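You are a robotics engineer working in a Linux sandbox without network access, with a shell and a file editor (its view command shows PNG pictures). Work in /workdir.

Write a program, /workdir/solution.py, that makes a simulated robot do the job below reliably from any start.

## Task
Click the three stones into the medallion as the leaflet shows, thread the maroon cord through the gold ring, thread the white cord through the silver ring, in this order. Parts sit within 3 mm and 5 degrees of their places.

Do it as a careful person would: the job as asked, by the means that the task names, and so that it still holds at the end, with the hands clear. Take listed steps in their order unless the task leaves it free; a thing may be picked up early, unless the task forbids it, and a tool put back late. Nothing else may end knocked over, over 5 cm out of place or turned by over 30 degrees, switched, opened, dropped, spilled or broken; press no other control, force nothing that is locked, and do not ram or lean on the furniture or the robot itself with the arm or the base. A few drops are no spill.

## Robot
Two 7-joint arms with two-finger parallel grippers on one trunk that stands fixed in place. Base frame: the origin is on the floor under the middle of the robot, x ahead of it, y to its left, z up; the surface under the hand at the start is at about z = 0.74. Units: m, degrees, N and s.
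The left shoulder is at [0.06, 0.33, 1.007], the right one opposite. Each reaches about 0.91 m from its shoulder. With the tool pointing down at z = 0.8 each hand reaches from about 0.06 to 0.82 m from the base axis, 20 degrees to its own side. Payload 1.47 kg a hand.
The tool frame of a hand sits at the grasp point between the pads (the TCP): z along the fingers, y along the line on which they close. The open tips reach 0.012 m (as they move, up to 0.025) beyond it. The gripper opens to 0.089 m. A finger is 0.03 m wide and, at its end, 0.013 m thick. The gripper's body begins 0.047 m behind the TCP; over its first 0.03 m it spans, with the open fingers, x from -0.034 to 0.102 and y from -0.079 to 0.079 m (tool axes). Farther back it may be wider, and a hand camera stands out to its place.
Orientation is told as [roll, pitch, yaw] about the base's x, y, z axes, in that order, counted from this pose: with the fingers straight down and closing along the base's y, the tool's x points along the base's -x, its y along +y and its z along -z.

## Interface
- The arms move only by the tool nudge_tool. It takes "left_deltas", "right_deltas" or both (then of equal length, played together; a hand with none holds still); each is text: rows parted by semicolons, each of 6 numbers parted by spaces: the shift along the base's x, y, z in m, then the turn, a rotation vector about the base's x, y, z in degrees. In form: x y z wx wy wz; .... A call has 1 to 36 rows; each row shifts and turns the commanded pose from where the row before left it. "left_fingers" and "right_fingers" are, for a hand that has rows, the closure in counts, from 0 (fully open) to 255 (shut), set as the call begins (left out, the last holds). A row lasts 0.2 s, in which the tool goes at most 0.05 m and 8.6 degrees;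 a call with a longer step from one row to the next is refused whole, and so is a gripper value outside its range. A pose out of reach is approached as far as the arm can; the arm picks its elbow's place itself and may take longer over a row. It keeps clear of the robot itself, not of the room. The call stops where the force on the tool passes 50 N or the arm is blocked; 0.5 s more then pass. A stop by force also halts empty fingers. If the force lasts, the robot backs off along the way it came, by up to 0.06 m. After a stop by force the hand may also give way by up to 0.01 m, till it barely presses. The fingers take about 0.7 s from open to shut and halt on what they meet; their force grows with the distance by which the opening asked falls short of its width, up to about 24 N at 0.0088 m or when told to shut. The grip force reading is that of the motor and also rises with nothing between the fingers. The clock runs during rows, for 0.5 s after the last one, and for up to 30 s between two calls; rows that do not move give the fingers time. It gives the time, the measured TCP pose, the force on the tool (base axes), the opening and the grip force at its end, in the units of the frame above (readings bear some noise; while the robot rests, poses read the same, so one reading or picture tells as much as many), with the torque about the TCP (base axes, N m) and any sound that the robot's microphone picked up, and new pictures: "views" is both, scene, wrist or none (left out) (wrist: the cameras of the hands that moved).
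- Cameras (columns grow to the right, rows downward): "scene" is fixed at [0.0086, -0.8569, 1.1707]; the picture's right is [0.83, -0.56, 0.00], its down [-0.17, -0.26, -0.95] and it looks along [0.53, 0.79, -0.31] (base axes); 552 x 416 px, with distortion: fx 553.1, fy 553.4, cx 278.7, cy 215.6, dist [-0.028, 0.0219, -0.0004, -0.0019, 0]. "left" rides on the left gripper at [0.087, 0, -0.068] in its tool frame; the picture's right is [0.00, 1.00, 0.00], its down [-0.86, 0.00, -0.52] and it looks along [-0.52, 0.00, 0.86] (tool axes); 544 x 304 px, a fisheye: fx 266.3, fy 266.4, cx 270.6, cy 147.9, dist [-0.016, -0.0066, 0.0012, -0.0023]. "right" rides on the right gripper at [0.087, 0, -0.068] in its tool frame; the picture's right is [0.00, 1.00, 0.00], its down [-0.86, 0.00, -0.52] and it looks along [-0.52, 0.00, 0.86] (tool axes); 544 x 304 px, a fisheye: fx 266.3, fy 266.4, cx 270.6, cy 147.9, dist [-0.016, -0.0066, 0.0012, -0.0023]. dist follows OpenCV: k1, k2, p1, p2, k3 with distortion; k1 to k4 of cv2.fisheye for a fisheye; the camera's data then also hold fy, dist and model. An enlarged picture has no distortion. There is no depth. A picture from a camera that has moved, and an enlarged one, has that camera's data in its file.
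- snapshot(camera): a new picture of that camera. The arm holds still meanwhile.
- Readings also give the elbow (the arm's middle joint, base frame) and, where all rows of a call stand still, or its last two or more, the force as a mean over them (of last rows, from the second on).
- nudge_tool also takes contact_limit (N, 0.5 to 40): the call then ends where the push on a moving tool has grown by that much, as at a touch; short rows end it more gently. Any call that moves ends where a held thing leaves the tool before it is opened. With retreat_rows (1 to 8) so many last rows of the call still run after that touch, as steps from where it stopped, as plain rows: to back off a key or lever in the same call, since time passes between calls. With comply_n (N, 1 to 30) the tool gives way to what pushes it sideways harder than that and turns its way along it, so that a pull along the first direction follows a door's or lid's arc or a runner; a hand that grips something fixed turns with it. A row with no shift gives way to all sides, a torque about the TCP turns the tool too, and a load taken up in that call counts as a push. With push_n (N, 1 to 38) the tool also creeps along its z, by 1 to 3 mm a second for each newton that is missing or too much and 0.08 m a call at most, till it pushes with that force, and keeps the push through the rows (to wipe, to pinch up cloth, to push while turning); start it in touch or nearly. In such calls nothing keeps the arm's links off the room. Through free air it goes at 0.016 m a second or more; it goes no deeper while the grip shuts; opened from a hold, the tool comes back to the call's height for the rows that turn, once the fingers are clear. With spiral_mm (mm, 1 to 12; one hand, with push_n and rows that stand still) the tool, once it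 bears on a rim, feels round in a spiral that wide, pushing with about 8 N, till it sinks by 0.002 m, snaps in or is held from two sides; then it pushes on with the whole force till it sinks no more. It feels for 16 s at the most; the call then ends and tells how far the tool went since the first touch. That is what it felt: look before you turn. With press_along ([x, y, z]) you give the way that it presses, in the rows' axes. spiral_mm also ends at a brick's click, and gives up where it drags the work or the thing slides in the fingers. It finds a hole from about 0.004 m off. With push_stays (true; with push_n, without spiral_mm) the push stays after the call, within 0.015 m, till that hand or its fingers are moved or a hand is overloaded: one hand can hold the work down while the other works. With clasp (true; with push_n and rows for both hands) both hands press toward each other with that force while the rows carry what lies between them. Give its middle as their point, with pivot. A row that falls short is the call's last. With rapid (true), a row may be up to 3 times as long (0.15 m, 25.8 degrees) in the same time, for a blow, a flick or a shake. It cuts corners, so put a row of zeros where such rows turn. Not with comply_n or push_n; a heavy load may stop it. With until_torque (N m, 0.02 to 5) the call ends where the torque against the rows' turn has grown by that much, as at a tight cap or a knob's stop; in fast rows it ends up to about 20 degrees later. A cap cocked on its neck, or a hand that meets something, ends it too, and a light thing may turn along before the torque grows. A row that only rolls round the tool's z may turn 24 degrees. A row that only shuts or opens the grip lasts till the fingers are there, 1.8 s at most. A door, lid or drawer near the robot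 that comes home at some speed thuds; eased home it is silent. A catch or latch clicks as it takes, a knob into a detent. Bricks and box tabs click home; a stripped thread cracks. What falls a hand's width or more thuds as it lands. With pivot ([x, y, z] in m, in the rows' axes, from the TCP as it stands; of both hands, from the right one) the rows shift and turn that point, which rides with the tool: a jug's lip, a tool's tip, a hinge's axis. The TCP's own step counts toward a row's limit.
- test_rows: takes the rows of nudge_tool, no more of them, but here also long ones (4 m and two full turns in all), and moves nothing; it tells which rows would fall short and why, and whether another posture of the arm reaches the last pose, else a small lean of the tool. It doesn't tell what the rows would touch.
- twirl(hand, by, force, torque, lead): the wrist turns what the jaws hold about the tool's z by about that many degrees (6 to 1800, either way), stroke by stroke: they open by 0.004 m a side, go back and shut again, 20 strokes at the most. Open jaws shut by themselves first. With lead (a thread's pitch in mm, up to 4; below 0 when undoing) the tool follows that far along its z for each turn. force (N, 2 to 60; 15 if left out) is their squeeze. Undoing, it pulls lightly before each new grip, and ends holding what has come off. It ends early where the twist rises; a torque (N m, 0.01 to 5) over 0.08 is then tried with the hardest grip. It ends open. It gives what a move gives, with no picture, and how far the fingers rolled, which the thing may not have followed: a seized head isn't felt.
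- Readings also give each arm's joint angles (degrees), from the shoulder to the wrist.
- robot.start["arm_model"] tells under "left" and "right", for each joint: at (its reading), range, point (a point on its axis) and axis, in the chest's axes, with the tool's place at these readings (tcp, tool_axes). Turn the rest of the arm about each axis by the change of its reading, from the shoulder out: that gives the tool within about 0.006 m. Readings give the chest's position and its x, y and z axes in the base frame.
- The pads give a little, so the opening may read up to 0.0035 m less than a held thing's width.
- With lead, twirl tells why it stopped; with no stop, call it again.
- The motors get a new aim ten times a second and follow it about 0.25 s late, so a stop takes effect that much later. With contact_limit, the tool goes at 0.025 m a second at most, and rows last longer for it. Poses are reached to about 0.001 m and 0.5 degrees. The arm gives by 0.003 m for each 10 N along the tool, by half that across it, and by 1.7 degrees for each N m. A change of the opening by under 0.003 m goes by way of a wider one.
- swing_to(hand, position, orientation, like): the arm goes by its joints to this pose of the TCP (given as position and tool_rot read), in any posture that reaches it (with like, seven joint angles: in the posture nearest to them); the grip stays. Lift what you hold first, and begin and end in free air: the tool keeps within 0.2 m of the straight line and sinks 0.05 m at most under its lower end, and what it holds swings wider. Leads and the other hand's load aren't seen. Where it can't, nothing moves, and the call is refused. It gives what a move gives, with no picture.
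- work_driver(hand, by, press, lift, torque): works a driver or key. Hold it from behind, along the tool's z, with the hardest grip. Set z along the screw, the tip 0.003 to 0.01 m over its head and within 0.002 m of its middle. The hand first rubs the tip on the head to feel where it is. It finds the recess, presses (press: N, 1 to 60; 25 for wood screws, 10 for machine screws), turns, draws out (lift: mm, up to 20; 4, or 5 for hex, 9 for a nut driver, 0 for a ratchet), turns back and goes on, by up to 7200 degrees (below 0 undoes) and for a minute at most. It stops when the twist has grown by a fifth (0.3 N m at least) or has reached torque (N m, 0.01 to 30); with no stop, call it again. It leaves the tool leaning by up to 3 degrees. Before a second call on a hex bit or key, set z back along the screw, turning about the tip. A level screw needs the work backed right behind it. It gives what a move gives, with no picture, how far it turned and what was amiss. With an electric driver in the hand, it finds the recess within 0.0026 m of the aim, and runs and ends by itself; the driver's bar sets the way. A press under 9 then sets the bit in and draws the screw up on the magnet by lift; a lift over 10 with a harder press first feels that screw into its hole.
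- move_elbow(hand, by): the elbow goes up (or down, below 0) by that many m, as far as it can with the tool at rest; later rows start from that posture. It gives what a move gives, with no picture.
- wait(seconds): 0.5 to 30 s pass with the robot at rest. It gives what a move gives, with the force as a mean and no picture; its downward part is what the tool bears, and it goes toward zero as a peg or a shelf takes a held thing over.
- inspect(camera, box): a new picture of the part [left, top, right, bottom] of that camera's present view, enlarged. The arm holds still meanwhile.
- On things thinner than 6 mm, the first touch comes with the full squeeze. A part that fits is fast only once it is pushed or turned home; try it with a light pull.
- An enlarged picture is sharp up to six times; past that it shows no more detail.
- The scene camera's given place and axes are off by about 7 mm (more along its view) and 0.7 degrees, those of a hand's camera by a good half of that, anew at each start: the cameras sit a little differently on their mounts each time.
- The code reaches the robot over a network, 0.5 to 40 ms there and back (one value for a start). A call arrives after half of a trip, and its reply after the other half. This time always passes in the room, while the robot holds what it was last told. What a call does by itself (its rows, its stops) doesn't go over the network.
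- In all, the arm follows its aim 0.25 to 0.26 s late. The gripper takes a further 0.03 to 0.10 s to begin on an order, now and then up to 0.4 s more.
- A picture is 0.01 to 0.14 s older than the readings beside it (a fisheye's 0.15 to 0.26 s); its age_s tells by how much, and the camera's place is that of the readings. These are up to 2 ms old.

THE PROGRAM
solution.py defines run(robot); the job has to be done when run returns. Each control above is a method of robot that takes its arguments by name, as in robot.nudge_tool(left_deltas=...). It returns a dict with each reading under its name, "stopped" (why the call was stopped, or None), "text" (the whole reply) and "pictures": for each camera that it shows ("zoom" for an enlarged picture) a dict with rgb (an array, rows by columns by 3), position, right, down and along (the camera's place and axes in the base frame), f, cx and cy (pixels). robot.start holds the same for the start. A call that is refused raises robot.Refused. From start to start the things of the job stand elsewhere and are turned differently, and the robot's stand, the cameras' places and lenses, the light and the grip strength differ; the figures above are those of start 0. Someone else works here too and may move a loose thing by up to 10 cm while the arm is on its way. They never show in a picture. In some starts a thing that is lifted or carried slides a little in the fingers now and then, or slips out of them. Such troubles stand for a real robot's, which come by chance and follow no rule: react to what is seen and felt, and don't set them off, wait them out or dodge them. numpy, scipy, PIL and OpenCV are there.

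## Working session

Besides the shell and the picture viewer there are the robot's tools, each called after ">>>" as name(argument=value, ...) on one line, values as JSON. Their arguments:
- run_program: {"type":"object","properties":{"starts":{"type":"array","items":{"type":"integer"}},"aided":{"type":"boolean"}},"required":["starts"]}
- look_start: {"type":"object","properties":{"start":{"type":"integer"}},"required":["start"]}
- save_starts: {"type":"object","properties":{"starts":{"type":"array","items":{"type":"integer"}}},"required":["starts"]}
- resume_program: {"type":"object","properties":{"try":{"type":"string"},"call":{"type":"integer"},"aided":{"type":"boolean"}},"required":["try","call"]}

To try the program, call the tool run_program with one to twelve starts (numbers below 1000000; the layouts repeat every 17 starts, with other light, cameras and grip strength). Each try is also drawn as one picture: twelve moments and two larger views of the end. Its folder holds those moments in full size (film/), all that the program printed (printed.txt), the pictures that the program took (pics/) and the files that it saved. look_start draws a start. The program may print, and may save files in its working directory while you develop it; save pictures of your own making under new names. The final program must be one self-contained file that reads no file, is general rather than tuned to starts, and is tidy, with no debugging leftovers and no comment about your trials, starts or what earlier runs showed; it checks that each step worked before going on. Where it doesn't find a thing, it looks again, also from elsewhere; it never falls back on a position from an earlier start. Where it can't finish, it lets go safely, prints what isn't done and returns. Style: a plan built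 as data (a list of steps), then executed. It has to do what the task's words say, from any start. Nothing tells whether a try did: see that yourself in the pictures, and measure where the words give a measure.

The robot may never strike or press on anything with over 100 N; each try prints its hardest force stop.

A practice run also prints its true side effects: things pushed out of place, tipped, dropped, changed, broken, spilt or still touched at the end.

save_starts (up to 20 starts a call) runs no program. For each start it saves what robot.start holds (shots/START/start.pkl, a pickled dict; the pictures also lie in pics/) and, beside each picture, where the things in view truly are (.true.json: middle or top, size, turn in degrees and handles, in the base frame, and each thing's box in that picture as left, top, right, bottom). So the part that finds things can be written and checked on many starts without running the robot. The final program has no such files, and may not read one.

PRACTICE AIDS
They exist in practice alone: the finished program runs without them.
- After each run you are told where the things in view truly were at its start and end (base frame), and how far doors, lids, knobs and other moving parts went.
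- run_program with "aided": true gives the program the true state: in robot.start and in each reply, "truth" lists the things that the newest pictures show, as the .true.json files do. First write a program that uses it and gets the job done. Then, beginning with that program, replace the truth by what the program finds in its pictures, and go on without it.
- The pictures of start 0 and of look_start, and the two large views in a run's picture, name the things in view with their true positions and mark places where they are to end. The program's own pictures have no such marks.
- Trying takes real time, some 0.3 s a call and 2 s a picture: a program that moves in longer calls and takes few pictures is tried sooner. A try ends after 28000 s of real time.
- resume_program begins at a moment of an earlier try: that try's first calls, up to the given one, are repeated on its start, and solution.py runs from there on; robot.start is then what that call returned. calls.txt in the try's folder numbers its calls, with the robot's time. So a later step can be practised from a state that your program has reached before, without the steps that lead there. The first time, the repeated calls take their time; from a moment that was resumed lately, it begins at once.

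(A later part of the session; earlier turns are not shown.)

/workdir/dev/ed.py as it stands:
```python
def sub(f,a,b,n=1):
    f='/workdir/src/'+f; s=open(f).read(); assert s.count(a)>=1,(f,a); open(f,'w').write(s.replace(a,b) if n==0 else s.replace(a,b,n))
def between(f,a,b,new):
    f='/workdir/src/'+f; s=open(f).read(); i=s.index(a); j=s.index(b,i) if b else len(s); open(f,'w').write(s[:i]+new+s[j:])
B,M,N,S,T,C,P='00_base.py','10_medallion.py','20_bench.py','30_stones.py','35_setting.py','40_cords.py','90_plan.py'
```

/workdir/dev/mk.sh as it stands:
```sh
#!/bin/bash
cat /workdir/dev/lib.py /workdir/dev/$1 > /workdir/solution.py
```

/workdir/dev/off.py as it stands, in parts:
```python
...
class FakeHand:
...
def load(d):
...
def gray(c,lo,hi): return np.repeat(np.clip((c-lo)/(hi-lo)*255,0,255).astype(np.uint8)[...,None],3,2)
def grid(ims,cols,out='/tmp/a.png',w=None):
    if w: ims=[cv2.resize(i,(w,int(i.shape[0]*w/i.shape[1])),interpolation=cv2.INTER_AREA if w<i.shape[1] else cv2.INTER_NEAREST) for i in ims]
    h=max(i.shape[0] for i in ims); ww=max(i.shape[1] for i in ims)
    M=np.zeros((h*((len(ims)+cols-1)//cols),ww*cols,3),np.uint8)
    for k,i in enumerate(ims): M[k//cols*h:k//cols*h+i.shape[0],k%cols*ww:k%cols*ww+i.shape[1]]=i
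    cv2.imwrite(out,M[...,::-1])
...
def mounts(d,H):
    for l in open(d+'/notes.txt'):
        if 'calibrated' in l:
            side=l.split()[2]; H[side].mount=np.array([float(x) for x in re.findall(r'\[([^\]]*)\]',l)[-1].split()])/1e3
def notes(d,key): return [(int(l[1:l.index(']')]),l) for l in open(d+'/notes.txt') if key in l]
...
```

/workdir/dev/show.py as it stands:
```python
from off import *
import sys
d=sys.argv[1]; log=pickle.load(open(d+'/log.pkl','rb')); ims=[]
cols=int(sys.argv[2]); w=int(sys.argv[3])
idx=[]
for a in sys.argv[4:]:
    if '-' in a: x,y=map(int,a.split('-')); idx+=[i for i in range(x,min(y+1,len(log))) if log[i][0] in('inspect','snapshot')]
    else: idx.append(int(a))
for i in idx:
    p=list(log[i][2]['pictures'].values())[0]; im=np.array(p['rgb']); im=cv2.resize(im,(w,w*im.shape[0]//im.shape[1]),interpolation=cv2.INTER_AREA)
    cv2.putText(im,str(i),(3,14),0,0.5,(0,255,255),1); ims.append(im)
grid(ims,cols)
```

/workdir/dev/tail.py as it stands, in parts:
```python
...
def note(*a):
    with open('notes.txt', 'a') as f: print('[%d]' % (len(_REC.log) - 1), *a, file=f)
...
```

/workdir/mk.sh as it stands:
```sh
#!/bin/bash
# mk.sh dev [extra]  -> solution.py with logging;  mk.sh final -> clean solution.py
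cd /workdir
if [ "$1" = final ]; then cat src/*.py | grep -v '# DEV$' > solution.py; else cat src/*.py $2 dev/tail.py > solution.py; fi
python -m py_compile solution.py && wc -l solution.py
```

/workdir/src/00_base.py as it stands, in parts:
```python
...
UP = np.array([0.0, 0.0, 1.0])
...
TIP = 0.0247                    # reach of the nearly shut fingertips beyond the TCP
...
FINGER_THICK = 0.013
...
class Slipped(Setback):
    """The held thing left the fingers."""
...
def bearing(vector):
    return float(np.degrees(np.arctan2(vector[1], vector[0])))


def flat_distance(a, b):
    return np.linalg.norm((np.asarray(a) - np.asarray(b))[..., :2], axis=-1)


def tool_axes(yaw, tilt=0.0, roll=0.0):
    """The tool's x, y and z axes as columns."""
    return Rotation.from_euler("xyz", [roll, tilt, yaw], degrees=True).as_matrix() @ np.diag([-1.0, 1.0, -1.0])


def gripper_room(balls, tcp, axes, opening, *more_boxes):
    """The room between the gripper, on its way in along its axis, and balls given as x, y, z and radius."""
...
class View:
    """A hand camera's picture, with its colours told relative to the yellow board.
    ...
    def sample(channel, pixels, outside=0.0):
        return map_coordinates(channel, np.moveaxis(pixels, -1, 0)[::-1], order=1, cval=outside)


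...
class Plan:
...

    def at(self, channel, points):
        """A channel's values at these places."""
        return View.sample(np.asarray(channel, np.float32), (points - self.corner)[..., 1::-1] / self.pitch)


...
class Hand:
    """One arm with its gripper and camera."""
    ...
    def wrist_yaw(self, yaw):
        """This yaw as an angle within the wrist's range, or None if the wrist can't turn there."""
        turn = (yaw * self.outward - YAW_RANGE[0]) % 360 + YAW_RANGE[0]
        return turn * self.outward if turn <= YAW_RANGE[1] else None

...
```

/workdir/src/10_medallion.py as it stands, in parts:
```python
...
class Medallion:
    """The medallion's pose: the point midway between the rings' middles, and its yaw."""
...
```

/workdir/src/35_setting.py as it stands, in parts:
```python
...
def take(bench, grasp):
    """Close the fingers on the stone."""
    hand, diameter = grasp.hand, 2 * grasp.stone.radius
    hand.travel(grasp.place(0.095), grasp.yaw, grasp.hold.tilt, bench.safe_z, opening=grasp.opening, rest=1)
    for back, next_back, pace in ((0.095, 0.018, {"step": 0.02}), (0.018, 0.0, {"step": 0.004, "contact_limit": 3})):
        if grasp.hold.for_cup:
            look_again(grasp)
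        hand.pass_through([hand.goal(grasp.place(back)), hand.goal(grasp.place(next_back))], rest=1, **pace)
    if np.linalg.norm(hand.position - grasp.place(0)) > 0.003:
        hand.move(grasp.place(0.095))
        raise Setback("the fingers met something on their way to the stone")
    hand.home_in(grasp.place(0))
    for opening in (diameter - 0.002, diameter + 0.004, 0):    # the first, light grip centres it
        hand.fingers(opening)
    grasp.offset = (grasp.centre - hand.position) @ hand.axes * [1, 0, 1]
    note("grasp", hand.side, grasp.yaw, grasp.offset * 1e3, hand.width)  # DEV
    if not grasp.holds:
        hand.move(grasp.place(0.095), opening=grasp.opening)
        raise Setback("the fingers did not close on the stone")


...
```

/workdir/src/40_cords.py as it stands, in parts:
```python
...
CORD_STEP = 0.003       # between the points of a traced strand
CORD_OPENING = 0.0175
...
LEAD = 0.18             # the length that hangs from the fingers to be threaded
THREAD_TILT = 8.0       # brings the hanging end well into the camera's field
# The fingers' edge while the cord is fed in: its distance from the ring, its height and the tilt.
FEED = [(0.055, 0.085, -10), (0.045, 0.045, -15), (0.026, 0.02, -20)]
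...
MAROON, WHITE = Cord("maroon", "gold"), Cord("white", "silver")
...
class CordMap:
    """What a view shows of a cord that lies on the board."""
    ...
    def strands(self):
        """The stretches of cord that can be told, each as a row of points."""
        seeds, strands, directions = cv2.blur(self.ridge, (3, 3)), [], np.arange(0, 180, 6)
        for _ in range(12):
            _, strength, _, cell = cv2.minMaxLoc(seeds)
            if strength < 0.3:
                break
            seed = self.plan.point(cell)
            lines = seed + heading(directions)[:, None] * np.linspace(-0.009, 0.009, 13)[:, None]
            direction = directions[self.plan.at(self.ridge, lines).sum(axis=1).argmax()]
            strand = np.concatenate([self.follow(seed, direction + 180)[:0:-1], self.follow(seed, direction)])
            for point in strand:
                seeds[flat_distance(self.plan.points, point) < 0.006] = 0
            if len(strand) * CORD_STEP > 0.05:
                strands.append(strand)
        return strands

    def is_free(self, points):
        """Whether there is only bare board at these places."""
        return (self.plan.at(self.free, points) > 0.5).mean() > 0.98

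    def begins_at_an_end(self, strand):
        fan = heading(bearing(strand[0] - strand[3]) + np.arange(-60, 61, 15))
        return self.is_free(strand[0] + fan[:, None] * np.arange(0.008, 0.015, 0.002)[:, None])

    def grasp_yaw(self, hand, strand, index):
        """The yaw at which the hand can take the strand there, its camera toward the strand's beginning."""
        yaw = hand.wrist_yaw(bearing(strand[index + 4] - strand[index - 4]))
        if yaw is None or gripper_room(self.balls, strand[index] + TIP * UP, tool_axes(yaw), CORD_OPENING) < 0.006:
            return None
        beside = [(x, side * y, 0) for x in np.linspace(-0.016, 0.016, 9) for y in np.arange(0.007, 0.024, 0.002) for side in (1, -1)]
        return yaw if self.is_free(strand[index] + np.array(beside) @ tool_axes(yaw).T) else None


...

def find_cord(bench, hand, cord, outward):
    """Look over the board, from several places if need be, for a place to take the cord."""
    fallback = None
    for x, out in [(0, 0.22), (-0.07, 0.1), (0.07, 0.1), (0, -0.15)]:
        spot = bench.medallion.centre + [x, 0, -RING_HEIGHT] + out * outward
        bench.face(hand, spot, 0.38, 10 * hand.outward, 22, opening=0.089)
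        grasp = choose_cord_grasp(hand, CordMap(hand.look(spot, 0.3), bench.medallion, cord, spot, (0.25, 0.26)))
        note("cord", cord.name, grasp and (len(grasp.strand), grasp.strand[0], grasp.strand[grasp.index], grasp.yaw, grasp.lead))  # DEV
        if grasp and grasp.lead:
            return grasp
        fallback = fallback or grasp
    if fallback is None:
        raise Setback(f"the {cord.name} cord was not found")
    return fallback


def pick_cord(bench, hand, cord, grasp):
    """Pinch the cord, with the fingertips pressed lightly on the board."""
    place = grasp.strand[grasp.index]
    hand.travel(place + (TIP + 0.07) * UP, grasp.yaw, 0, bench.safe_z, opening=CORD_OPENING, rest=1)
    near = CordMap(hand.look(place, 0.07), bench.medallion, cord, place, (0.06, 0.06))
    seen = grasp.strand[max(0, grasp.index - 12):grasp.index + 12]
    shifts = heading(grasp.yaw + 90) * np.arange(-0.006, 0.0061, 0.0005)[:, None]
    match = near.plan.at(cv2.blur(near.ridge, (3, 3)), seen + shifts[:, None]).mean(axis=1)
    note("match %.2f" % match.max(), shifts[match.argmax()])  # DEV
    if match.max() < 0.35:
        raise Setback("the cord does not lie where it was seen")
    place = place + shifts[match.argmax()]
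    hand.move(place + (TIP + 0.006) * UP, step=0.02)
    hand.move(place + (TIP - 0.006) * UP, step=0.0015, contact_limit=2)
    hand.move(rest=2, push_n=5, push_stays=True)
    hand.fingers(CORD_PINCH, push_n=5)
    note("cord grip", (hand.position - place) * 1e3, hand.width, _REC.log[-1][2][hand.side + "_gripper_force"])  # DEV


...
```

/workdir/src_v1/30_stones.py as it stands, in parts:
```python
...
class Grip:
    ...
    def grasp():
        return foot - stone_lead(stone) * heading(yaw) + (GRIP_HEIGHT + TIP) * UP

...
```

View /tmp/a.png

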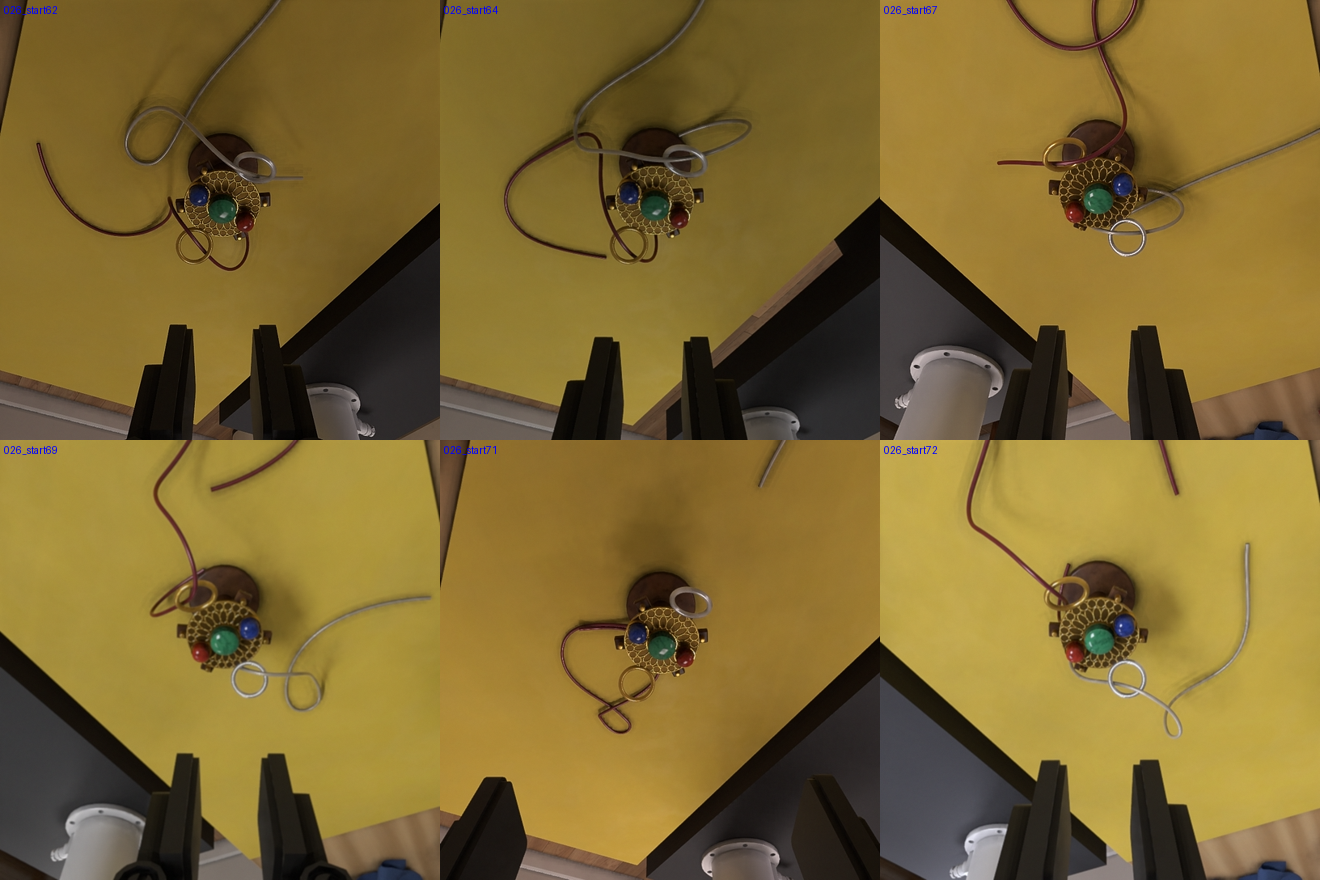

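```bash
cd /workdir && sed -n '/done thread the maroon/,/done thread the white/p' runs/026_start62/notes.txt | cut -c1-130;  sed -n '/done check the stones$/,/done thread the maroon/p' runs/026_start67/notes.txt | grep -v "  tip" | cut -c1-130; sed -n '/done check the stones$/,/done thread the maroon/p' runs/026_start72/notes.txt | grep -v "  tip" | cut -c1-130; python - <<'EOF'
import pickle,numpy as np
log=pickle.load(open('runs/026_start73/log.pkl','rb'))
for i in list(range(223,227))+list(range(232,236)):
    n,k,r=log[i]; print(i,n,{a:b for a,b in k.items() if 'deltas' not in a},r['time_s'],r['right_position'],r['right_wrist_force'],r['right_width'],r['right_gripper_force'])
EOF
```

```text
[238] done thread the maroon cord through the gold ring
[244] cord white (150, array([ 0.3802, -0.0601,  0.7534]), array([ 0.3774, -0.2366,  0.7534]), -90.0, 0.179)
[246] match 0.90 [0.0005 0.     0.    ]
[250] cord grip [ 0.839  -1.9737 23.7398] 0.0017 28.3
[255]   tip 0.99 [-5.6119  3.8182  0.    ]
[257]   tip 0.99 [-4.9995  5.1707  0.    ]
[257] aim -0.035 [ -46.3386   51.1734 -189.7   ] [ 9.954  65.0536 -2.6427]
[260]   tip 1.00 [0.4592 0.7777 0.    ]
[262]   tip 1.00 [ 0.5328 -0.7772  0.    ]
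[262] aim 0.025 [ -46.3886   51.8273 -190.6427] [ -0.0659  -0.6636 -59.9948]
[265]   tip 1.00 [-0.881   0.0181  0.    ]
[267]   tip 1.00 [ 0.8597 -0.3996  0.    ]
[284] threaded white [207, 161, 138, 112] [0.3969 0.0546 0.8204] -3.4412475809118073
[284] done thread the white cord through the silver ring
[228] done check the stones
[234] cord maroon (150, array([ 0.379 , -0.0284,  0.7534]), array([0.3765, 0.1481, 0.7534]), 90.0, 0.179)
[236] match 0.96 [-0.  0.  0.]
[240] cord grip [ 0.0128 -0.1348 23.5672] 0.001 27.3
[247] aim -0.035 [ -45.1842  -47.5808 -189.7   ] [  7.1355 -70.1969  -4.2072]
[252] aim 0.025 [ -43.9261  -47.3585 -189.4072] [  0.8252   2.1305 -59.9284]
[258]   !! nudge_tool [] stopped in row 7 (left hand): the held thing left the tool; the commanded pose is now the measured one []
[260] SETBACK it slipped out of the fingers
[263] cord maroon (122, array([ 0.4263, -0.1452,  0.7534]), array([0.5369, 0.0105, 0.7534]), 115.4855218060255, None)
[266] cord maroon (119, array([ 0.4257, -0.1275,  0.7534]), array([0.5349, 0.0144, 0.7534]), 120.7286064655839, None)
[268] steeper left [ 0.4597 -0.0465  0.7519] 10 22 21.0
[270] cord maroon (120, array([ 0.4161, -0.1239,  0.7534]), array([0.5387, 0.0047, 0.7534]), 110.24677785682762, None)
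[275] steeper left [ 0.4032 -0.2962  0.7519] 10 22 18.0
[276]   !! nudge_tool [] None ['left hand out of reach, approached as far as the arm can: row 2 (row 2: the arm is stretched; shor
[277] cord maroon None
[279] match 0.84 [-0.0005 -0.0002  0.    ]
[283] cord grip [ 0.319  -2.2395 23.2672] 0.0016 28.0
[290] SETBACK no end of the cord lay free
[293] cord maroon (150, array([ 0.4063, -0.0263,  0.7534]), array([0.4141, 0.1493, 0.7534]), 79.12594946586692, 0.179)
[295] match 0.91 [-0.0005  0.0001  0.    ]
[299] cord grip [ 0.4372  0.376  23.3672] 0.0013 27.8
[308] aim -0.035 [ -45.8564  -50.2851 -189.7   ] [  7.1979 -66.4854  -3.4953]
[313] aim 0.025 [ -46.2087  -49.549  -190.8953] [  1.754    1.4048 -59.9502]
[330] steeper left [ 0.3938 -0.1244  0.8204] 93.08042994230914 -32.0 -19.5
[338] threaded maroon [191, 173, 160, 100] [ 0.3947 -0.1447  0.8204] 3.4908394460317353
[338] done thread the maroon cord through the gold ring
[167] done check the stones
[173] cord maroon (149, array([0.3786, 0.0718, 0.7533]), array([0.3762, 0.2483, 0.7533]), 91.12530530805171, 0.179)
[175] match 0.90 [ 0.0005  0.     -0.    ]
[179] cord grip [ 0.5742  0.4462 23.6739] 0.0013 28.7
[186] aim -0.035 [ -48.0794  -48.1647 -189.8   ] [  6.838  -67.9483  -4.0832]
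[193] aim 0.025 [ -37.4098  -51.5108 -188.3832] [ -9.0787   3.8376 -59.9496]
[194]   !! nudge_tool [] stopped in row 12 (left hand): the held thing left the tool; the commanded pose is now the measured one [
[196] SETBACK it slipped out of the fingers
[199] cord maroon (120, array([ 0.4271, -0.0456,  0.7533]), array([0.4538, 0.1006, 0.7533]), 172.5, None)
[202] cord maroon (107, array([ 0.4277, -0.0296,  0.7533]), array([0.4587, 0.0993, 0.7533]), 168.0010344478281, None)
[205] cord maroon (115, array([ 0.4286, -0.0214,  0.7533]), array([0.4392, 0.1004, 0.7533]), 1.8757241433583458, 0.167)
[207] match 0.92 [-0.      0.0005  0.    ]
[211] cord grip [ 0.6054  0.8887 23.6739] 0.0015 28.3
[218] aim -0.035 [ -50.2457  -46.8371 -177.7   ] [  8.7402 -68.518   -3.2806]
[223] aim 0.025 [ -50.2387  -47.0747 -178.6806] [  1.4808   0.6687 -59.988 ]
[245] threaded maroon [148, 133, 120, 104] [ 0.3957 -0.0443  0.8203] 1.4230077693788088
[245] done thread the maroon cord through the gold ring
223 nudge_tool {} 349.7 [0.3761, -0.285, 0.7833] [-0.2, 0.8, 0.2] 0.0179 0.0
224 nudge_tool {'contact_limit': 2} 351.5 [0.3774, -0.2849, 0.7775] [-0.3, 0.0, -0.7] 0.0179 0.0
225 nudge_tool {'push_n': 5, 'push_stays': True} 352.7 [0.3777, -0.2849, 0.7773] [-1.7, -0.6, 4.7] 0.0183 1.3
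226 nudge_tool {'push_n': 5, 'right_fingers': 251} 353.5 [0.3785, -0.2847, 0.7777] [-0.9, 0.2, 5.5] 0.0004 27.9
232 nudge_tool {} 367.2 [0.3764, -0.2859, 0.784] [0.0, -0.5, 0.6] 0.0176 0.1
233 nudge_tool {'contact_limit': 2} 369.0 [0.3768, -0.2859, 0.7775] [-0.6, 0.0, -0.3] 0.0176 0.1
234 nudge_tool {'push_n': 5, 'push_stays': True} 370.1 [0.3769, -0.286, 0.7774] [-2.3, 0.1, 5.9] 0.0176 0.4
235 nudge_tool {'push_n': 5, 'right_fingers': 251} 371.7 [0.3767, -0.2858, 0.7772] [-0.5, -1.5, 3.8] 0.0018 27.7
```

```bash
cd /workdir/dev && python show.py ../runs/026_start62 4 330 267-317 && cp /tmp/a.png /tmp/b.png && python show.py ../runs/026_start67 4 330 318-340 386-423
```

```text
(no output)
```

View /tmp/b.png

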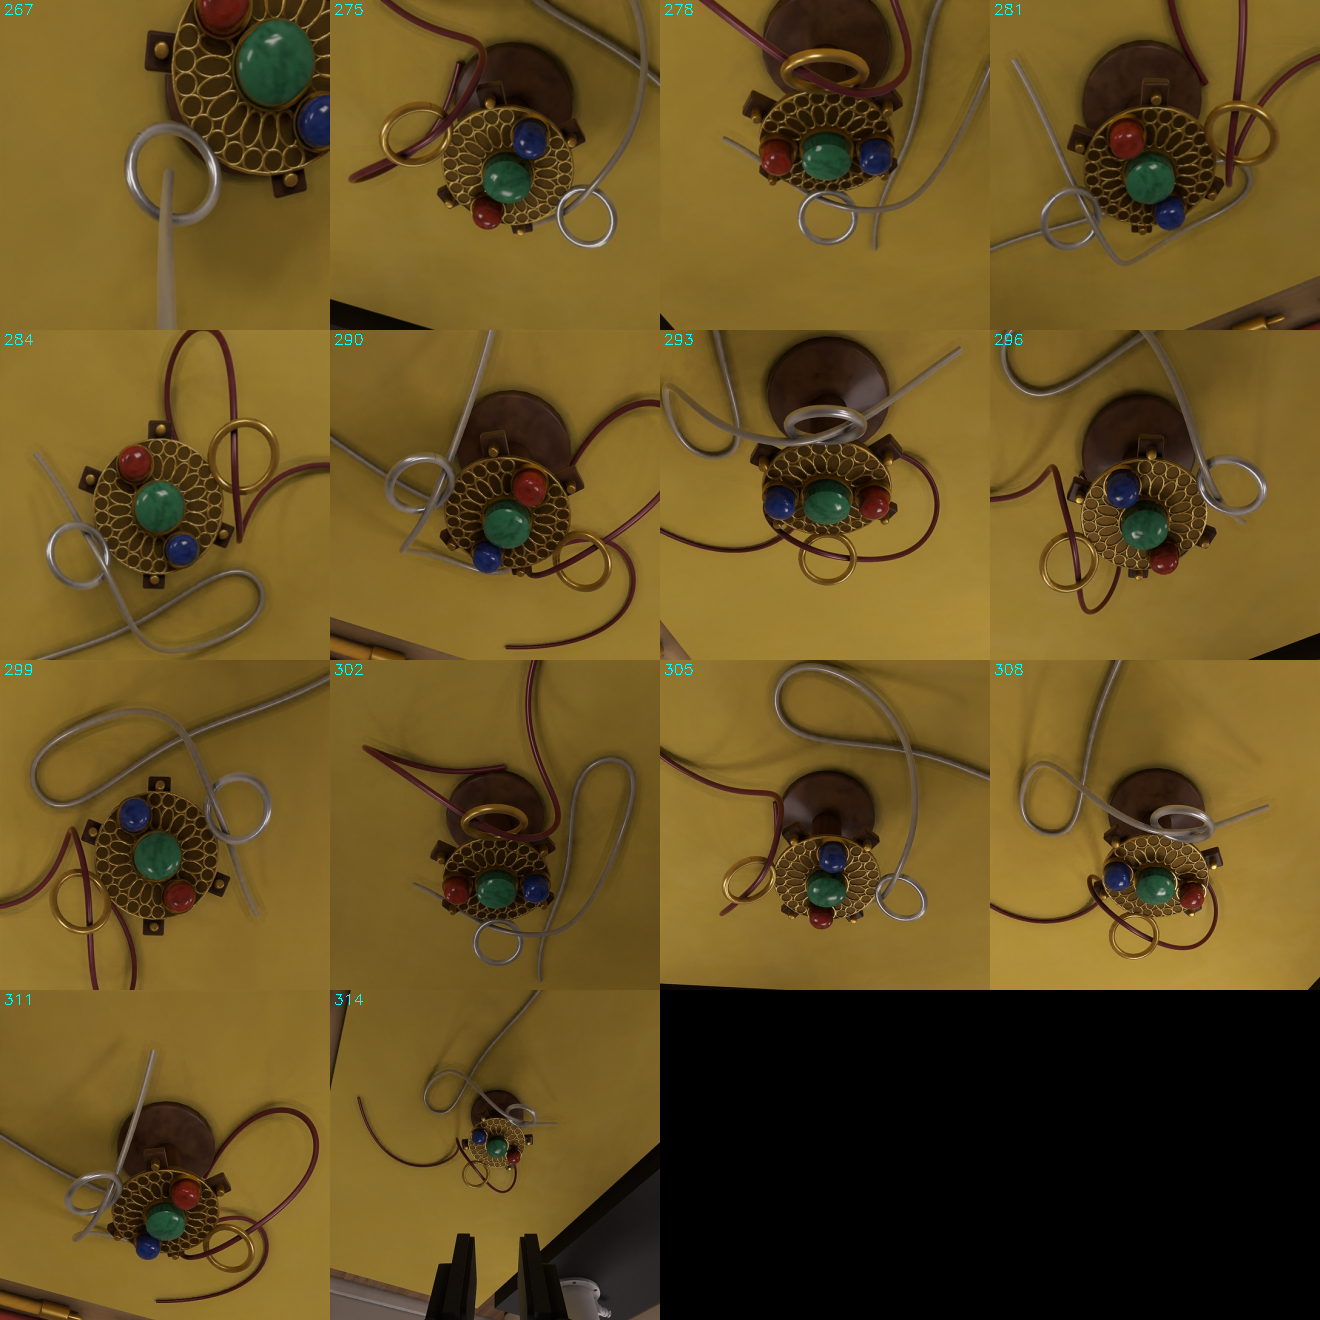

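```bash
cd /workdir/dev && python show.py ../runs/026_start71 3 440 204-207 222-232; cat off.py
```

```text
import sys,glob,pickle,os
sys.path.insert(0,'/workdir')
import numpy as np,cv2
np.set_printoptions(precision=3,suppress=True,linewidth=170)
SRC=''.join(open(f).read() for f in sorted(glob.glob('/workdir/src/*.py')))
exec(compile(SRC,'SRC','exec'),globals())
class FakeHand:
    def __init__(s,side): s.side=side; s.mount=np.zeros(6); s.outward=OUTWARD[side]
def load(d):
    log=pickle.load(open(d+'/log.pkl','rb'))
    H={s:FakeHand(s) for s in('left','right')}
    out=[]
    for i,(n,k,r) in enumerate(log):
        if n in('inspect','snapshot') and k['camera']!='scene':
            p=r['pictures']['zoom' if n=='inspect' else k['camera']]
            out.append((i,n,k['camera'],p))
    T={t['name']:t for n,k,r in log for t in r.get('truth',[])}
    return log,H,out,T
def gray(c,lo,hi): return np.repeat(np.clip((c-lo)/(hi-lo)*255,0,255).astype(np.uint8)[...,None],3,2)
def grid(ims,cols,out='/tmp/a.png',w=None):
    if w: ims=[cv2.resize(i,(w,int(i.shape[0]*w/i.shape[1])),interpolation=cv2.INTER_AREA if w<i.shape[1] else cv2.INTER_NEAREST) for i in ims]
    h=max(i.shape[0] for i in ims); ww=max(i.shape[1] for i in ims)
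    M=np.zeros((h*((len(ims)+cols-1)//cols),ww*cols,3),np.uint8)
    for k,i in enumerate(ims): M[k//cols*h:k//cols*h+i.shape[0],k%cols*ww:k%cols*ww+i.shape[1]]=i
    cv2.imwrite(out,M[...,::-1])
import json
def loadpic(f,hand=None):
    p={k:(np.array(v) if isinstance(v,list) else v) for k,v in json.load(open(f.replace('.png','.json'))).items()}
    p['rgb']=cv2.imread(f)[...,::-1].copy()
    return View(p,hand or FakeHand('right'))
def note(*a): print(*a)
import re
def mounts(d,H):
    for l in open(d+'/notes.txt'):
        if 'calibrated' in l:
            side=l.split()[2]; H[side].mount=np.array([float(x) for x in re.findall(r'\[([^\]]*)\]',l)[-1].split()])/1e3
def notes(d,key): return [(int(l[1:l.index(']')]),l) for l in open(d+'/notes.txt') if key in l]
def pose_at(log,i,side):
    while side+'_position' not in log[i][2]: i-=1
    r=log[i][2]; a=r[side+'_tool_rot']; return np.array(r[side+'_position']),tool_axes(a[2],a[1],a[0]),r
```

View /tmp/a.png

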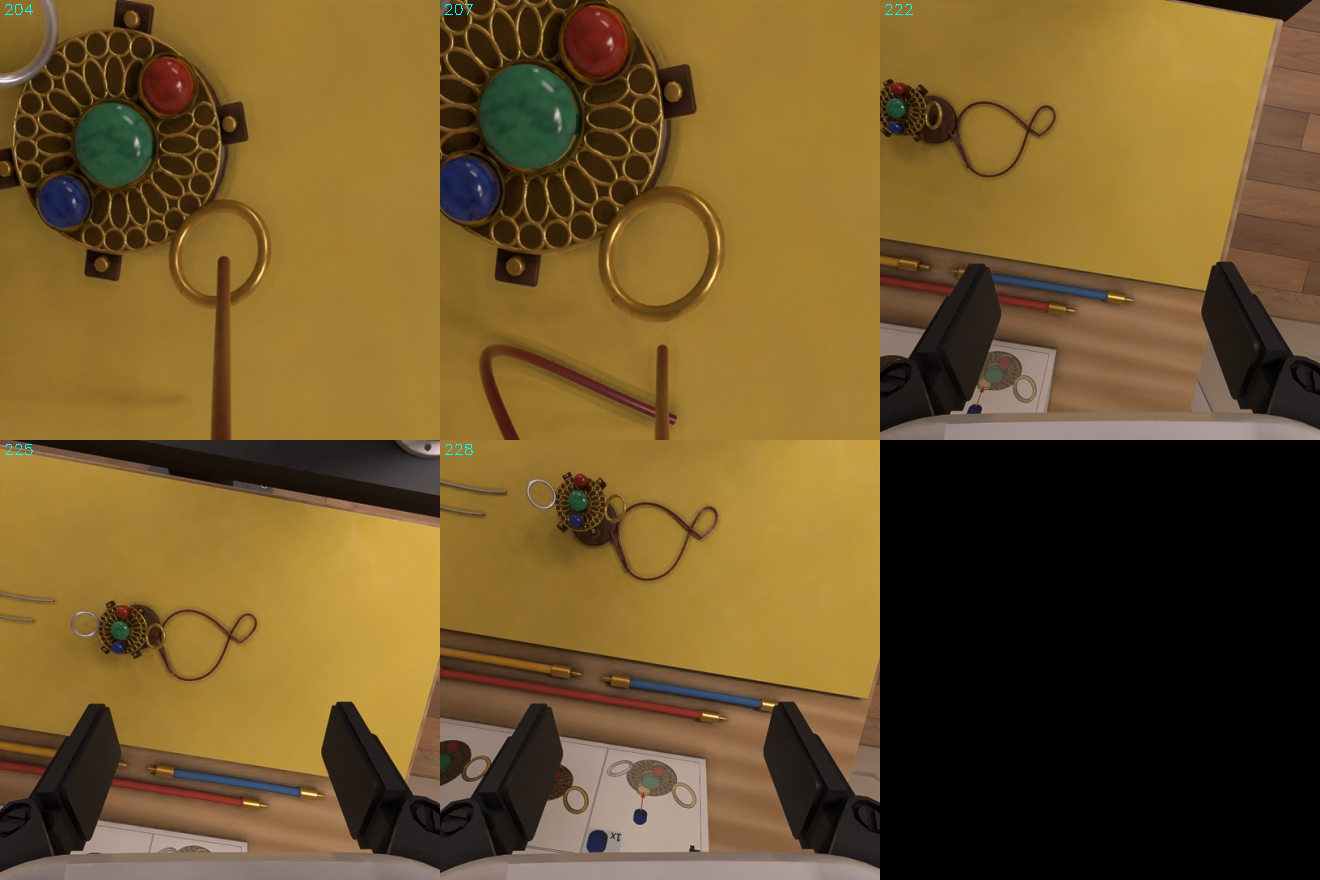

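```bash
cd /workdir/dev && cat > c2.py <<'EOF'
from off import *
d=sys.argv[1]; log,H,out,T=load(d); mounts(d,H)
l=notes(d,'calibrated')[-1][1]; c=np.array([float(x) for x in re.findall(r'\[([^\]]*)\]',l)[1].split()]); med=Medallion(c,0.0)
FakeHand.wrist_yaw=Hand.wrist_yaw
ims=[]
for i in map(int,sys.argv[3:]):
    n,k,r=log[i]; hand=H[k['camera']]; view=View(r['pictures']['zoom'],hand)
    cord=MAROON if sys.argv[2]=='m' else WHITE
    cm=CordMap(view,med,cord,c+[0,0.1*hand.outward,0],(0.15,0.15))
    im=gray(cm.ridge,0,1); im[~(cm.free>0),2]=120; im=cv2.resize(im,None,fx=2,fy=2)
    for s in cm.strands():
        for j in range(5,len(s)-5):
            res=[]
            for sg in (1,-1):
                yaw=hand.wrist_yaw(bearing(sg*(s[j+4]-s[j-4])))
                if yaw is None: res.append(0); continue
                room=gripper_room(cm.balls,s[j]+TIP*UP,tool_axes(yaw),CORD_OPENING)
                res.append(1 if room<0.006 else 3 if cm.grasp_yaw(hand,s[::sg],j if sg>0 else len(s)-1-j) is not None else 2)
            col=[(0,0,255),(255,0,0),(255,255,0),(0,255,0)][max(res)]
            cv2.circle(im,tuple(((s[j]-cm.plan.corner)[1::-1]*2000).astype(int).tolist()),2,col,-1)
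    ims.append(im)
grid(ims,2)
EOF
python c2.py ../runs/026_start71 m 222 225
```

```text
(no output)
```

View /tmp/a.png

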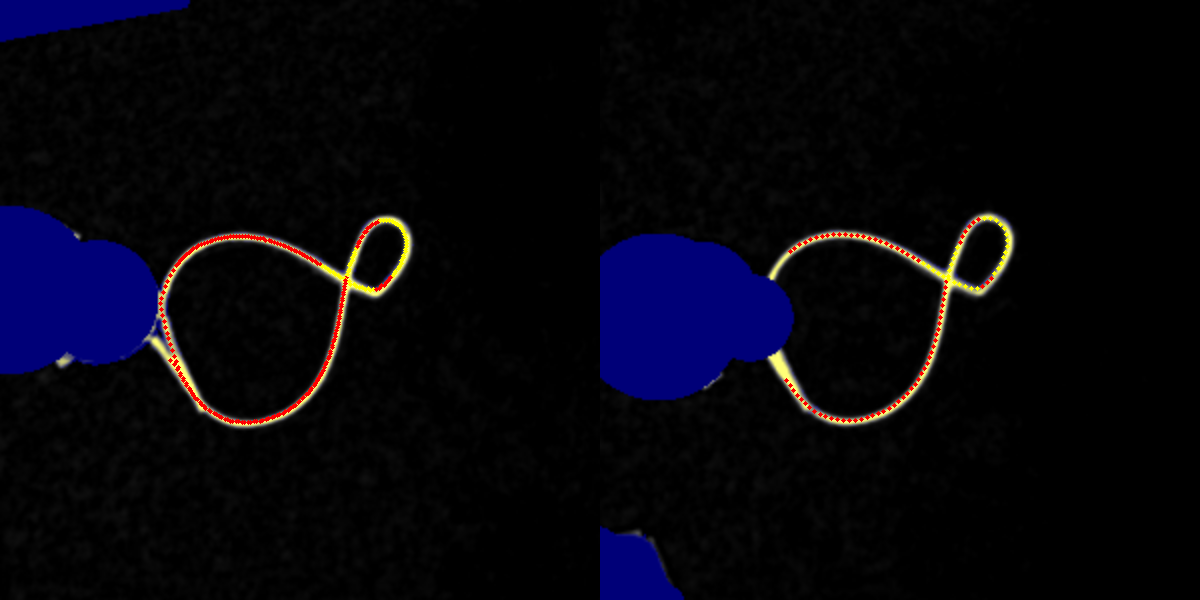

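```bash
cd /workdir/dev && python - <<'EOF'
from ed import *
sub(C,'''# The fingers' edge while''','''# Ways to take a cord, the best first: the fingers' opening, and their turn from the cord's direction.
CORD_HOLDS = list(product((CORD_OPENING, 0.028, 0.04), (0, 20, -20, 40, -40)))
# The fingers' edge while''')
between(C,'    def grasp_yaw(self','def find_cord','''    def has_room(self, point, yaw, opening):
        """Whether the open fingers can come down on bare board round this point, clear of the medallion."""
        across = opening / 2 + np.arange(-0.002, FINGER_THICK + 0.002, 0.002)
        tips = [(x, side * y, 0) for x in np.linspace(-0.016, 0.016, 9) for y in across for side in (1, -1)]
        axes = tool_axes(yaw)
        return self.is_free(point + np.array(tips) @ axes.T) and gripper_room(self.balls, point + TIP * UP, axes, opening) > 0.006


@dataclass
class CordGrasp:
    """Where and how to take a cord. `lead` is the length from there to its end, if that suits for threading."""

    strand: np.ndarray
    index: int
    yaw: float
    opening: float
    lead: float | None


def choose_cord_grasp(hand, cord_map):
    """The best grasp that a map offers, or None; one at the lead's length from an end is preferred.

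    The hand's camera is turned toward the strand's beginning.
    """
    strands, options = [way for strand in cord_map.strands() for way in (strand, strand[::-1])], []
    for opening, turn in CORD_HOLDS:
        for strand in strands:
            has_end = (opening, turn) == CORD_HOLDS[0] and cord_map.begins_at_an_end(strand)
            for index in range(5, len(strand) - 5, 2):
                yaw, lead = hand.wrist_yaw(bearing(strand[index + 4] - strand[index - 4]) + turn), index * CORD_STEP + 0.002
                if yaw is None or not cord_map.has_room(strand[index], yaw, opening):
                    continue
                if has_end and abs(lead - LEAD) < 0.025:
                    bend = flat_distance(strand[index], (strand[index - 5] + strand[index + 5]) / 2)
                    options.append((abs(lead - LEAD) + 10 * bend, CordGrasp(strand, index, yaw, opening, lead)))
                else:
                    options.append((1 - CORD_STEP * min(index, len(strand) - index), CordGrasp(strand, index, yaw, opening, None)))
        if options:
            return min(options, key=lambda option: option[0])[1]
    return None


''')
sub(C,'''grasp.yaw, grasp.lead))  # DEV''','''round(grasp.yaw), grasp.opening, grasp.lead))  # DEV''')
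sub(C,'''bench.safe_z, opening=CORD_OPENING, rest=1)''','''bench.safe_z, opening=grasp.opening, rest=1)''')
EOF
cat > c2.py <<'EOF'
from off import *
import time
d=sys.argv[1]; log,H,out,T=load(d); mounts(d,H)
l=notes(d,'calibrated')[-1][1]; c=np.array([float(x) for x in re.findall(r'\[([^\]]*)\]',l)[1].split()]); med=Medallion(c,0.0)
FakeHand.wrist_yaw=Hand.wrist_yaw
for i in map(int,sys.argv[3:]):
    n,k,r=log[i]; hand=H[k['camera']]; view=View(r['pictures']['zoom'],hand)
    cord=MAROON if sys.argv[2]=='m' else WHITE
    t=time.time()
    cm=CordMap(view,med,cord,c+[0,0.1*hand.outward,0],(0.25,0.26))
    g=choose_cord_grasp(hand,cm)
    print(i,g and (g.strand[g.index]-c,g.yaw,bearing(g.strand[g.index+4]-g.strand[g.index-4]),g.opening,g.lead),time.time()-t)
EOF
python c2.py ../runs/026_start71 m 182 222 225 228
```

```text
182 (array([-0.019,  0.292, -0.067]), 90.37488754851974, 90.37488754851974, 0.0175, 0.179) 4.138997554779053
222 (array([-0.024,  0.098, -0.067]), 263.74755523678925, -116.25244476321078, 0.0175, None) 5.144760608673096
225 (array([-0.026,  0.099, -0.067]), 264.12479093550735, -115.87520906449267, 0.0175, None) 2.6932570934295654
228 (array([ 0.011,  0.118, -0.067]), 147.99999999999994, 167.99999999999994, 0.0175, None) 4.977252006530762
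```

```bash
cd /workdir/dev && python - <<'EOF'
from ed import *
sub(B,'''    def at(self, channel, points):
        """A channel's values at these places."""
        return View.sample(np.asarray(channel, np.float32), (points - self.corner)[..., 1::-1] / self.pitch)''','''    def cell(self, point):
        return (point - self.corner)[..., 1::-1] / self.pitch

    def at(self, channel, points):
        """A channel's values at these places."""
        return View.sample(channel, self.cell(points))''')
sub(C,'''            for point in strand:
                seeds[flat_distance(self.plan.points, point) < 0.006] = 0
''','''            cv2.polylines(seeds, [self.plan.cell(np.r_[strand, strand[-1:]]).round().astype(np.int32)], False, 0, 12)
''')
EOF
python c2.py ../runs/026_start71 m 182 222 225 228
cat > x_cord.py <<'EOF'

# practice only: let the cord go at random moments, so that the recovery can be tried
_state = dict(left=0, count=None, rng=None)
_follow, _pick = Hand.follow, pick_cord
def follow(self, poses, opening=None, **options):
    if _state['count'] is not None:
        if opening is not None: _state['count'] = None
        elif _state['count'] < len(poses):
            n = _state['count']; _state['count'] = None; _state['left'] -= 1
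            _follow(self, poses[:n + 1]); note('let go at', (self.position - _state['bench'].medallion.centre).round(3))
            raise Slipped('let go on purpose')
        else: _state['count'] -= len(poses)
    return _follow(self, poses, opening, **options)
Hand.follow = follow
def pick_cord(bench, hand, cord, grasp):
    _pick(bench, hand, cord, grasp)
    if _state['left'] > 0 and grasp.lead: _state['count'] = int(_state['rng'].integers(8, 85))
def arm(bench):
    _state.update(left=3, bench=bench, count=None, rng=_state['rng'] or np.random.default_rng(int(np.asarray(bench.hands['left'].lens['rgb']).sum())))
PLAN = PLAN[:3] + [("arm", 1, arm), ("maroon", 12, thread_cord, MAROON), ("arm", 1, arm), ("white", 12, thread_cord, WHITE), ("check", 1, check_cord, MAROON)]
def print(*a, _p=print, **k):
    if 'file' in k or a[0].startswith(('Not', 'The job')): _p(*a, **k)
EOF
cd .. && ./mk.sh dev dev/x_cord.py
```

```text
182 (array([-0.019,  0.292, -0.067]), 90.37488754851974, 90.37488754851974, 0.0175, 0.179) 0.5505557060241699
222 (array([-0.024,  0.098, -0.067]), 263.74755523678925, -116.25244476321078, 0.0175, None) 0.6015338897705078
225 (array([-0.026,  0.099, -0.067]), 264.12479093550735, -115.87520906449267, 0.0175, None) 0.4364662170410156
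228 (array([-0.023,  0.102, -0.067]), 262.998970858132, -117.00102914186797, 0.0175, None) 0.6004855632781982
1405 solution.py
```

>>> run_program(starts=[71,74,75,76,77,78], aided=true)

```text
start 71: the program ran to its end; ended at 495 s after 299 calls; force stops 0; side effects: none; picture: runs/027_start71/film.png
truly, at the start (base frame, m): green stone middle [0.286, -0.138, 0.757], turned 16.0 degrees; red stone middle [0.241, -0.022, 0.757], turned 5.0 degrees; blue stone middle [0.334, -0.072, 0.757], turned -177.0 degrees; maroon cord middle [0.394, 0.244, 0.753]; gold ring top [0.395, 0.044, 0.821], turned 0.0 degrees; white cord middle [0.394, -0.232, 0.753]; silver ring top [0.395, -0.034, 0.821], turned -180.0 degrees; gold medallion middle [0.395, 0.005, 0.821], turned -90.0 degrees; blue rope middle [0.598, 0.175, 0.747]; yellow work board middle [0.385, 0.005, 0.778], turned -90.0 degrees; blue rope brass end middle [0.598, 0.288, 0.748], turned -1.0 degrees; red rope brass end middle [0.628, 0.208, 0.748], turned -1.0 degrees; blue rope brass end middle [0.598, 0.062, 0.748], turned 178.0 degrees; yellow rope brass end middle [0.598, -0.007, 0.748], turned -1.0 degrees; red rope middle [0.628, 0.005, 0.746]
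truly, at the end (base frame, m): green stone middle [0.286, -0.138, 0.757], turned 16.0 degrees; red stone middle [0.241, -0.022, 0.757], turned 5.0 degrees; blue stone middle [0.334, -0.072, 0.757], turned -177.0 degrees; maroon cord middle [0.418, 0.063, 0.774]; gold ring top [0.395, 0.044, 0.821], turned 0.0 degrees; white cord middle [0.411, -0.066, 0.771]; silver ring top [0.395, -0.034, 0.821], turned -180.0 degrees; blue napkin middle [0.332, -0.617, 0.754]; red tea towel middle [0.542, -0.604, 0.756]; yellow rope brass end middle [0.598, -0.323, 0.748], turned 178.0 degrees
The job is done.

start 74: the program ran to its end; ended at 717 s after 456 calls; force stops 0; side effects: none; picture: runs/027_start74/film.png
truly, at the start (base frame, m): green stone middle [0.35, 0.093, 0.757], turned 139.0 degrees; red stone middle [0.402, 0.024, 0.757], turned -99.0 degrees; blue stone middle [0.316, -0.194, 0.757], turned -174.0 degrees; maroon cord middle [0.444, 0.194, 0.753]; gold ring top [0.445, -0.006, 0.821], turned 0.0 degrees; white cord middle [0.444, -0.282, 0.753]; silver ring top [0.445, -0.084, 0.821], turned -180.0 degrees; gold medallion middle [0.445, -0.045, 0.821], turned -90.0 degrees; yellow work board middle [0.435, -0.045, 0.778], turned -90.0 degrees; yellow rope middle [0.648, -0.215, 0.747]; red rope brass end middle [0.678, -0.248, 0.748], turned 178.0 degrees; yellow rope brass end middle [0.648, -0.057, 0.748], turned -1.0 degrees; yellow rope brass end middle [0.648, -0.373, 0.748], turned 178.0 degrees; red rope middle [0.678, -0.045, 0.746]; blue rope brass end middle [0.648, 0.012, 0.748], turned 178.0 degrees
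truly, at the end (base frame, m): green stone middle [0.35, 0.093, 0.757], turned 139.0 degrees; red stone middle [0.402, 0.024, 0.757], turned -99.0 degrees; blue stone middle [0.316, -0.194, 0.757], turned -174.0 degrees; maroon cord middle [0.464, 0.028, 0.771]; gold ring top [0.445, -0.006, 0.821], turned 0.0 degrees; white cord middle [0.479, -0.114, 0.772]; silver ring top [0.445, -0.084, 0.821], turned 180.0 degrees; blue napkin middle [0.382, -0.667, 0.754]; red tea towel middle [0.592, -0.654, 0.756]
The job is done.

start 75: the program ran to its end; ended at 568 s after 353 calls; force stops 0; side effects: none; picture: runs/027_start75/film.png
truly, at the start (base frame, m): green stone middle [0.29, 0.051, 0.757], turned -59.0 degrees; red stone middle [0.294, -0.001, 0.757], turned -86.0 degrees; blue stone middle [0.313, -0.149, 0.757], turned -122.0 degrees; maroon cord middle [0.444, 0.244, 0.753]; gold ring top [0.445, 0.044, 0.821], turned 0.0 degrees; white cord middle [0.444, -0.232, 0.753]; silver ring top [0.445, -0.034, 0.821], turned -180.0 degrees; gold medallion middle [0.445, 0.005, 0.821], turned -90.0 degrees; yellow work board middle [0.435, 0.005, 0.778], turned -90.0 degrees; yellow rope middle [0.648, -0.165, 0.747]; red rope brass end middle [0.678, -0.198, 0.748], turned 178.0 degrees; yellow rope brass end middle [0.648, -0.007, 0.748], turned -1.0 degrees; yellow rope brass end middle [0.648, -0.323, 0.748], turned 178.0 degrees; red rope middle [0.678, 0.005, 0.746]; blue rope brass end middle [0.648, 0.062, 0.748], turned 178.0 degrees
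truly, at the end (base frame, m): green stone middle [0.29, 0.051, 0.757], turned -59.0 degrees; red stone middle [0.294, -0.001, 0.757], turned -86.0 degrees; blue stone middle [0.313, -0.149, 0.757], turned -122.0 degrees; maroon cord middle [0.51, 0.061, 0.77]; gold ring top [0.445, 0.044, 0.821], turned 0.0 degrees; white cord middle [0.464, -0.064, 0.774]; silver ring top [0.445, -0.034, 0.821], turned -180.0 degrees; blue napkin middle [0.382, -0.617, 0.754]; red tea towel middle [0.592, -0.604, 0.756]
The job is done.

start 76: the program ran to its end; ended at 605 s after 377 calls; force stops 0; side effects: none; picture: runs/027_start76/film.png
truly, at the start (base frame, m): green stone middle [0.241, 0.142, 0.757], turned -139.0 degrees; red stone middle [0.291, -0.116, 0.757], turned -109.0 degrees; blue stone middle [0.291, -0.033, 0.757], turned -6.0 degrees; maroon cord middle [0.394, 0.294, 0.753]; gold ring top [0.395, 0.094, 0.821], turned 0.0 degrees; white cord middle [0.394, -0.182, 0.753]; silver ring top [0.395, 0.016, 0.821], turned -180.0 degrees; gold medallion middle [0.395, 0.055, 0.821], turned -90.0 degrees; yellow work board middle [0.385, 0.055, 0.778], turned -90.0 degrees; yellow rope middle [0.598, -0.115, 0.747]; blue rope brass end middle [0.598, 0.112, 0.748], turned 178.0 degrees; blue rope middle [0.598, 0.225, 0.747]; red rope brass end middle [0.628, -0.148, 0.748], turned 178.0 degrees; yellow rope brass end middle [0.598, 0.043, 0.748], turned -1.0 degrees; yellow rope brass end middle [0.598, -0.273, 0.748], turned 178.0 degrees
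truly, at the end (base frame, m): green stone middle [0.241, 0.142, 0.757], turned -139.0 degrees; red stone middle [0.291, -0.116, 0.757], turned -109.0 degrees; blue stone middle [0.291, -0.033, 0.757], turned -6.0 degrees; maroon cord middle [0.41, 0.123, 0.781]; gold ring top [0.395, 0.094, 0.821], turned 0.0 degrees; white cord middle [0.431, -0.018, 0.771]; silver ring top [0.395, 0.016, 0.821], turned -180.0 degrees; blue napkin middle [0.332, -0.567, 0.754]; red tea towel middle [0.542, -0.554, 0.756]; blue rope brass end middle [0.598, 0.338, 0.748], turned -1.0 degrees
The job is done.

start 77: the program ran to its end; ended at 857 s after 514 calls; force stops 0; side effects: none; picture: runs/027_start77/film.png
truly, at the start (base frame, m): green stone middle [0.328, -0.115, 0.757], turned 68.0 degrees; red stone middle [0.29, -0.109, 0.757], turned -172.0 degrees; blue stone middle [0.396, 0.11, 0.757], turned -35.0 degrees; maroon cord middle [0.444, 0.144, 0.753]; gold ring top [0.445, -0.056, 0.821], turned 0.0 degrees; white cord middle [0.444, -0.332, 0.753]; silver ring top [0.445, -0.134, 0.821], turned -180.0 degrees; gold medallion middle [0.445, -0.095, 0.821], turned -90.0 degrees; yellow work board middle [0.435, -0.095, 0.778], turned -90.0 degrees; yellow rope middle [0.648, -0.265, 0.747]; red rope brass end middle [0.678, -0.298, 0.748], turned 178.0 degrees; yellow rope brass end middle [0.648, -0.423, 0.748], turned 178.0 degrees; yellow rope brass end middle [0.648, -0.107, 0.748], turned -1.0 degrees
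truly, at the end (base frame, m): green stone middle [0.328, -0.115, 0.757], turned 68.0 degrees; red stone middle [0.29, -0.109, 0.757], turned -172.0 degrees; blue stone middle [0.396, 0.11, 0.757], turned -35.0 degrees; maroon cord middle [0.473, -0.041, 0.774]; gold ring top [0.445, -0.056, 0.821], turned 0.0 degrees; white cord middle [0.477, -0.139, 0.777]; silver ring top [0.445, -0.134, 0.821], turned -180.0 degrees; blue napkin middle [0.382, -0.717, 0.754]
The job is done.

start 78: the program ran to its end; ended at 586 s after 375 calls; force stops 1, the hardest at 50 N; side effects: none; picture: runs/027_start78/film.png
truly, at the start (base frame, m): green stone middle [0.276, -0.002, 0.757], turned -102.0 degrees; red stone middle [0.257, 0.073, 0.757], turned -82.0 degrees; blue stone middle [0.296, -0.119, 0.757], turned -145.0 degrees; maroon cord middle [0.394, 0.194, 0.753]; gold ring top [0.395, -0.006, 0.821], turned 0.0 degrees; white cord middle [0.394, -0.282, 0.753]; silver ring top [0.395, -0.084, 0.821], turned -180.0 degrees; gold medallion middle [0.395, -0.045, 0.821], turned -90.0 degrees; blue rope middle [0.598, 0.125, 0.747]; blue rope brass end middle [0.598, 0.238, 0.748], turned -1.0 degrees; red rope brass end middle [0.628, 0.158, 0.748], turned -1.0 degrees; yellow work board middle [0.385, -0.045, 0.778], turned -90.0 degrees; blue rope brass end middle [0.598, 0.012, 0.748], turned 178.0 degrees; yellow rope brass end middle [0.598, -0.057, 0.748], turned -1.0 degrees; red rope middle [0.628, -0.045, 0.746]
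truly, at the end (base frame, m): green stone middle [0.276, -0.002, 0.757], turned -102.0 degrees; red stone middle [0.257, 0.073, 0.757], turned -82.0 degrees; blue stone middle [0.296, -0.119, 0.757], turned -145.0 degrees; maroon cord middle [0.436, -0.007, 0.771]; gold ring top [0.395, -0.006, 0.821], turned 0.0 degrees; white cord middle [0.404, -0.096, 0.772]; silver ring top [0.395, -0.083, 0.821], turned 180.0 degrees; blue napkin middle [0.332, -0.667, 0.754]; red tea towel middle [0.541, -0.654, 0.756]; yellow rope brass end middle [0.598, -0.373, 0.748], turned 176.0 degrees
The job is done.
```

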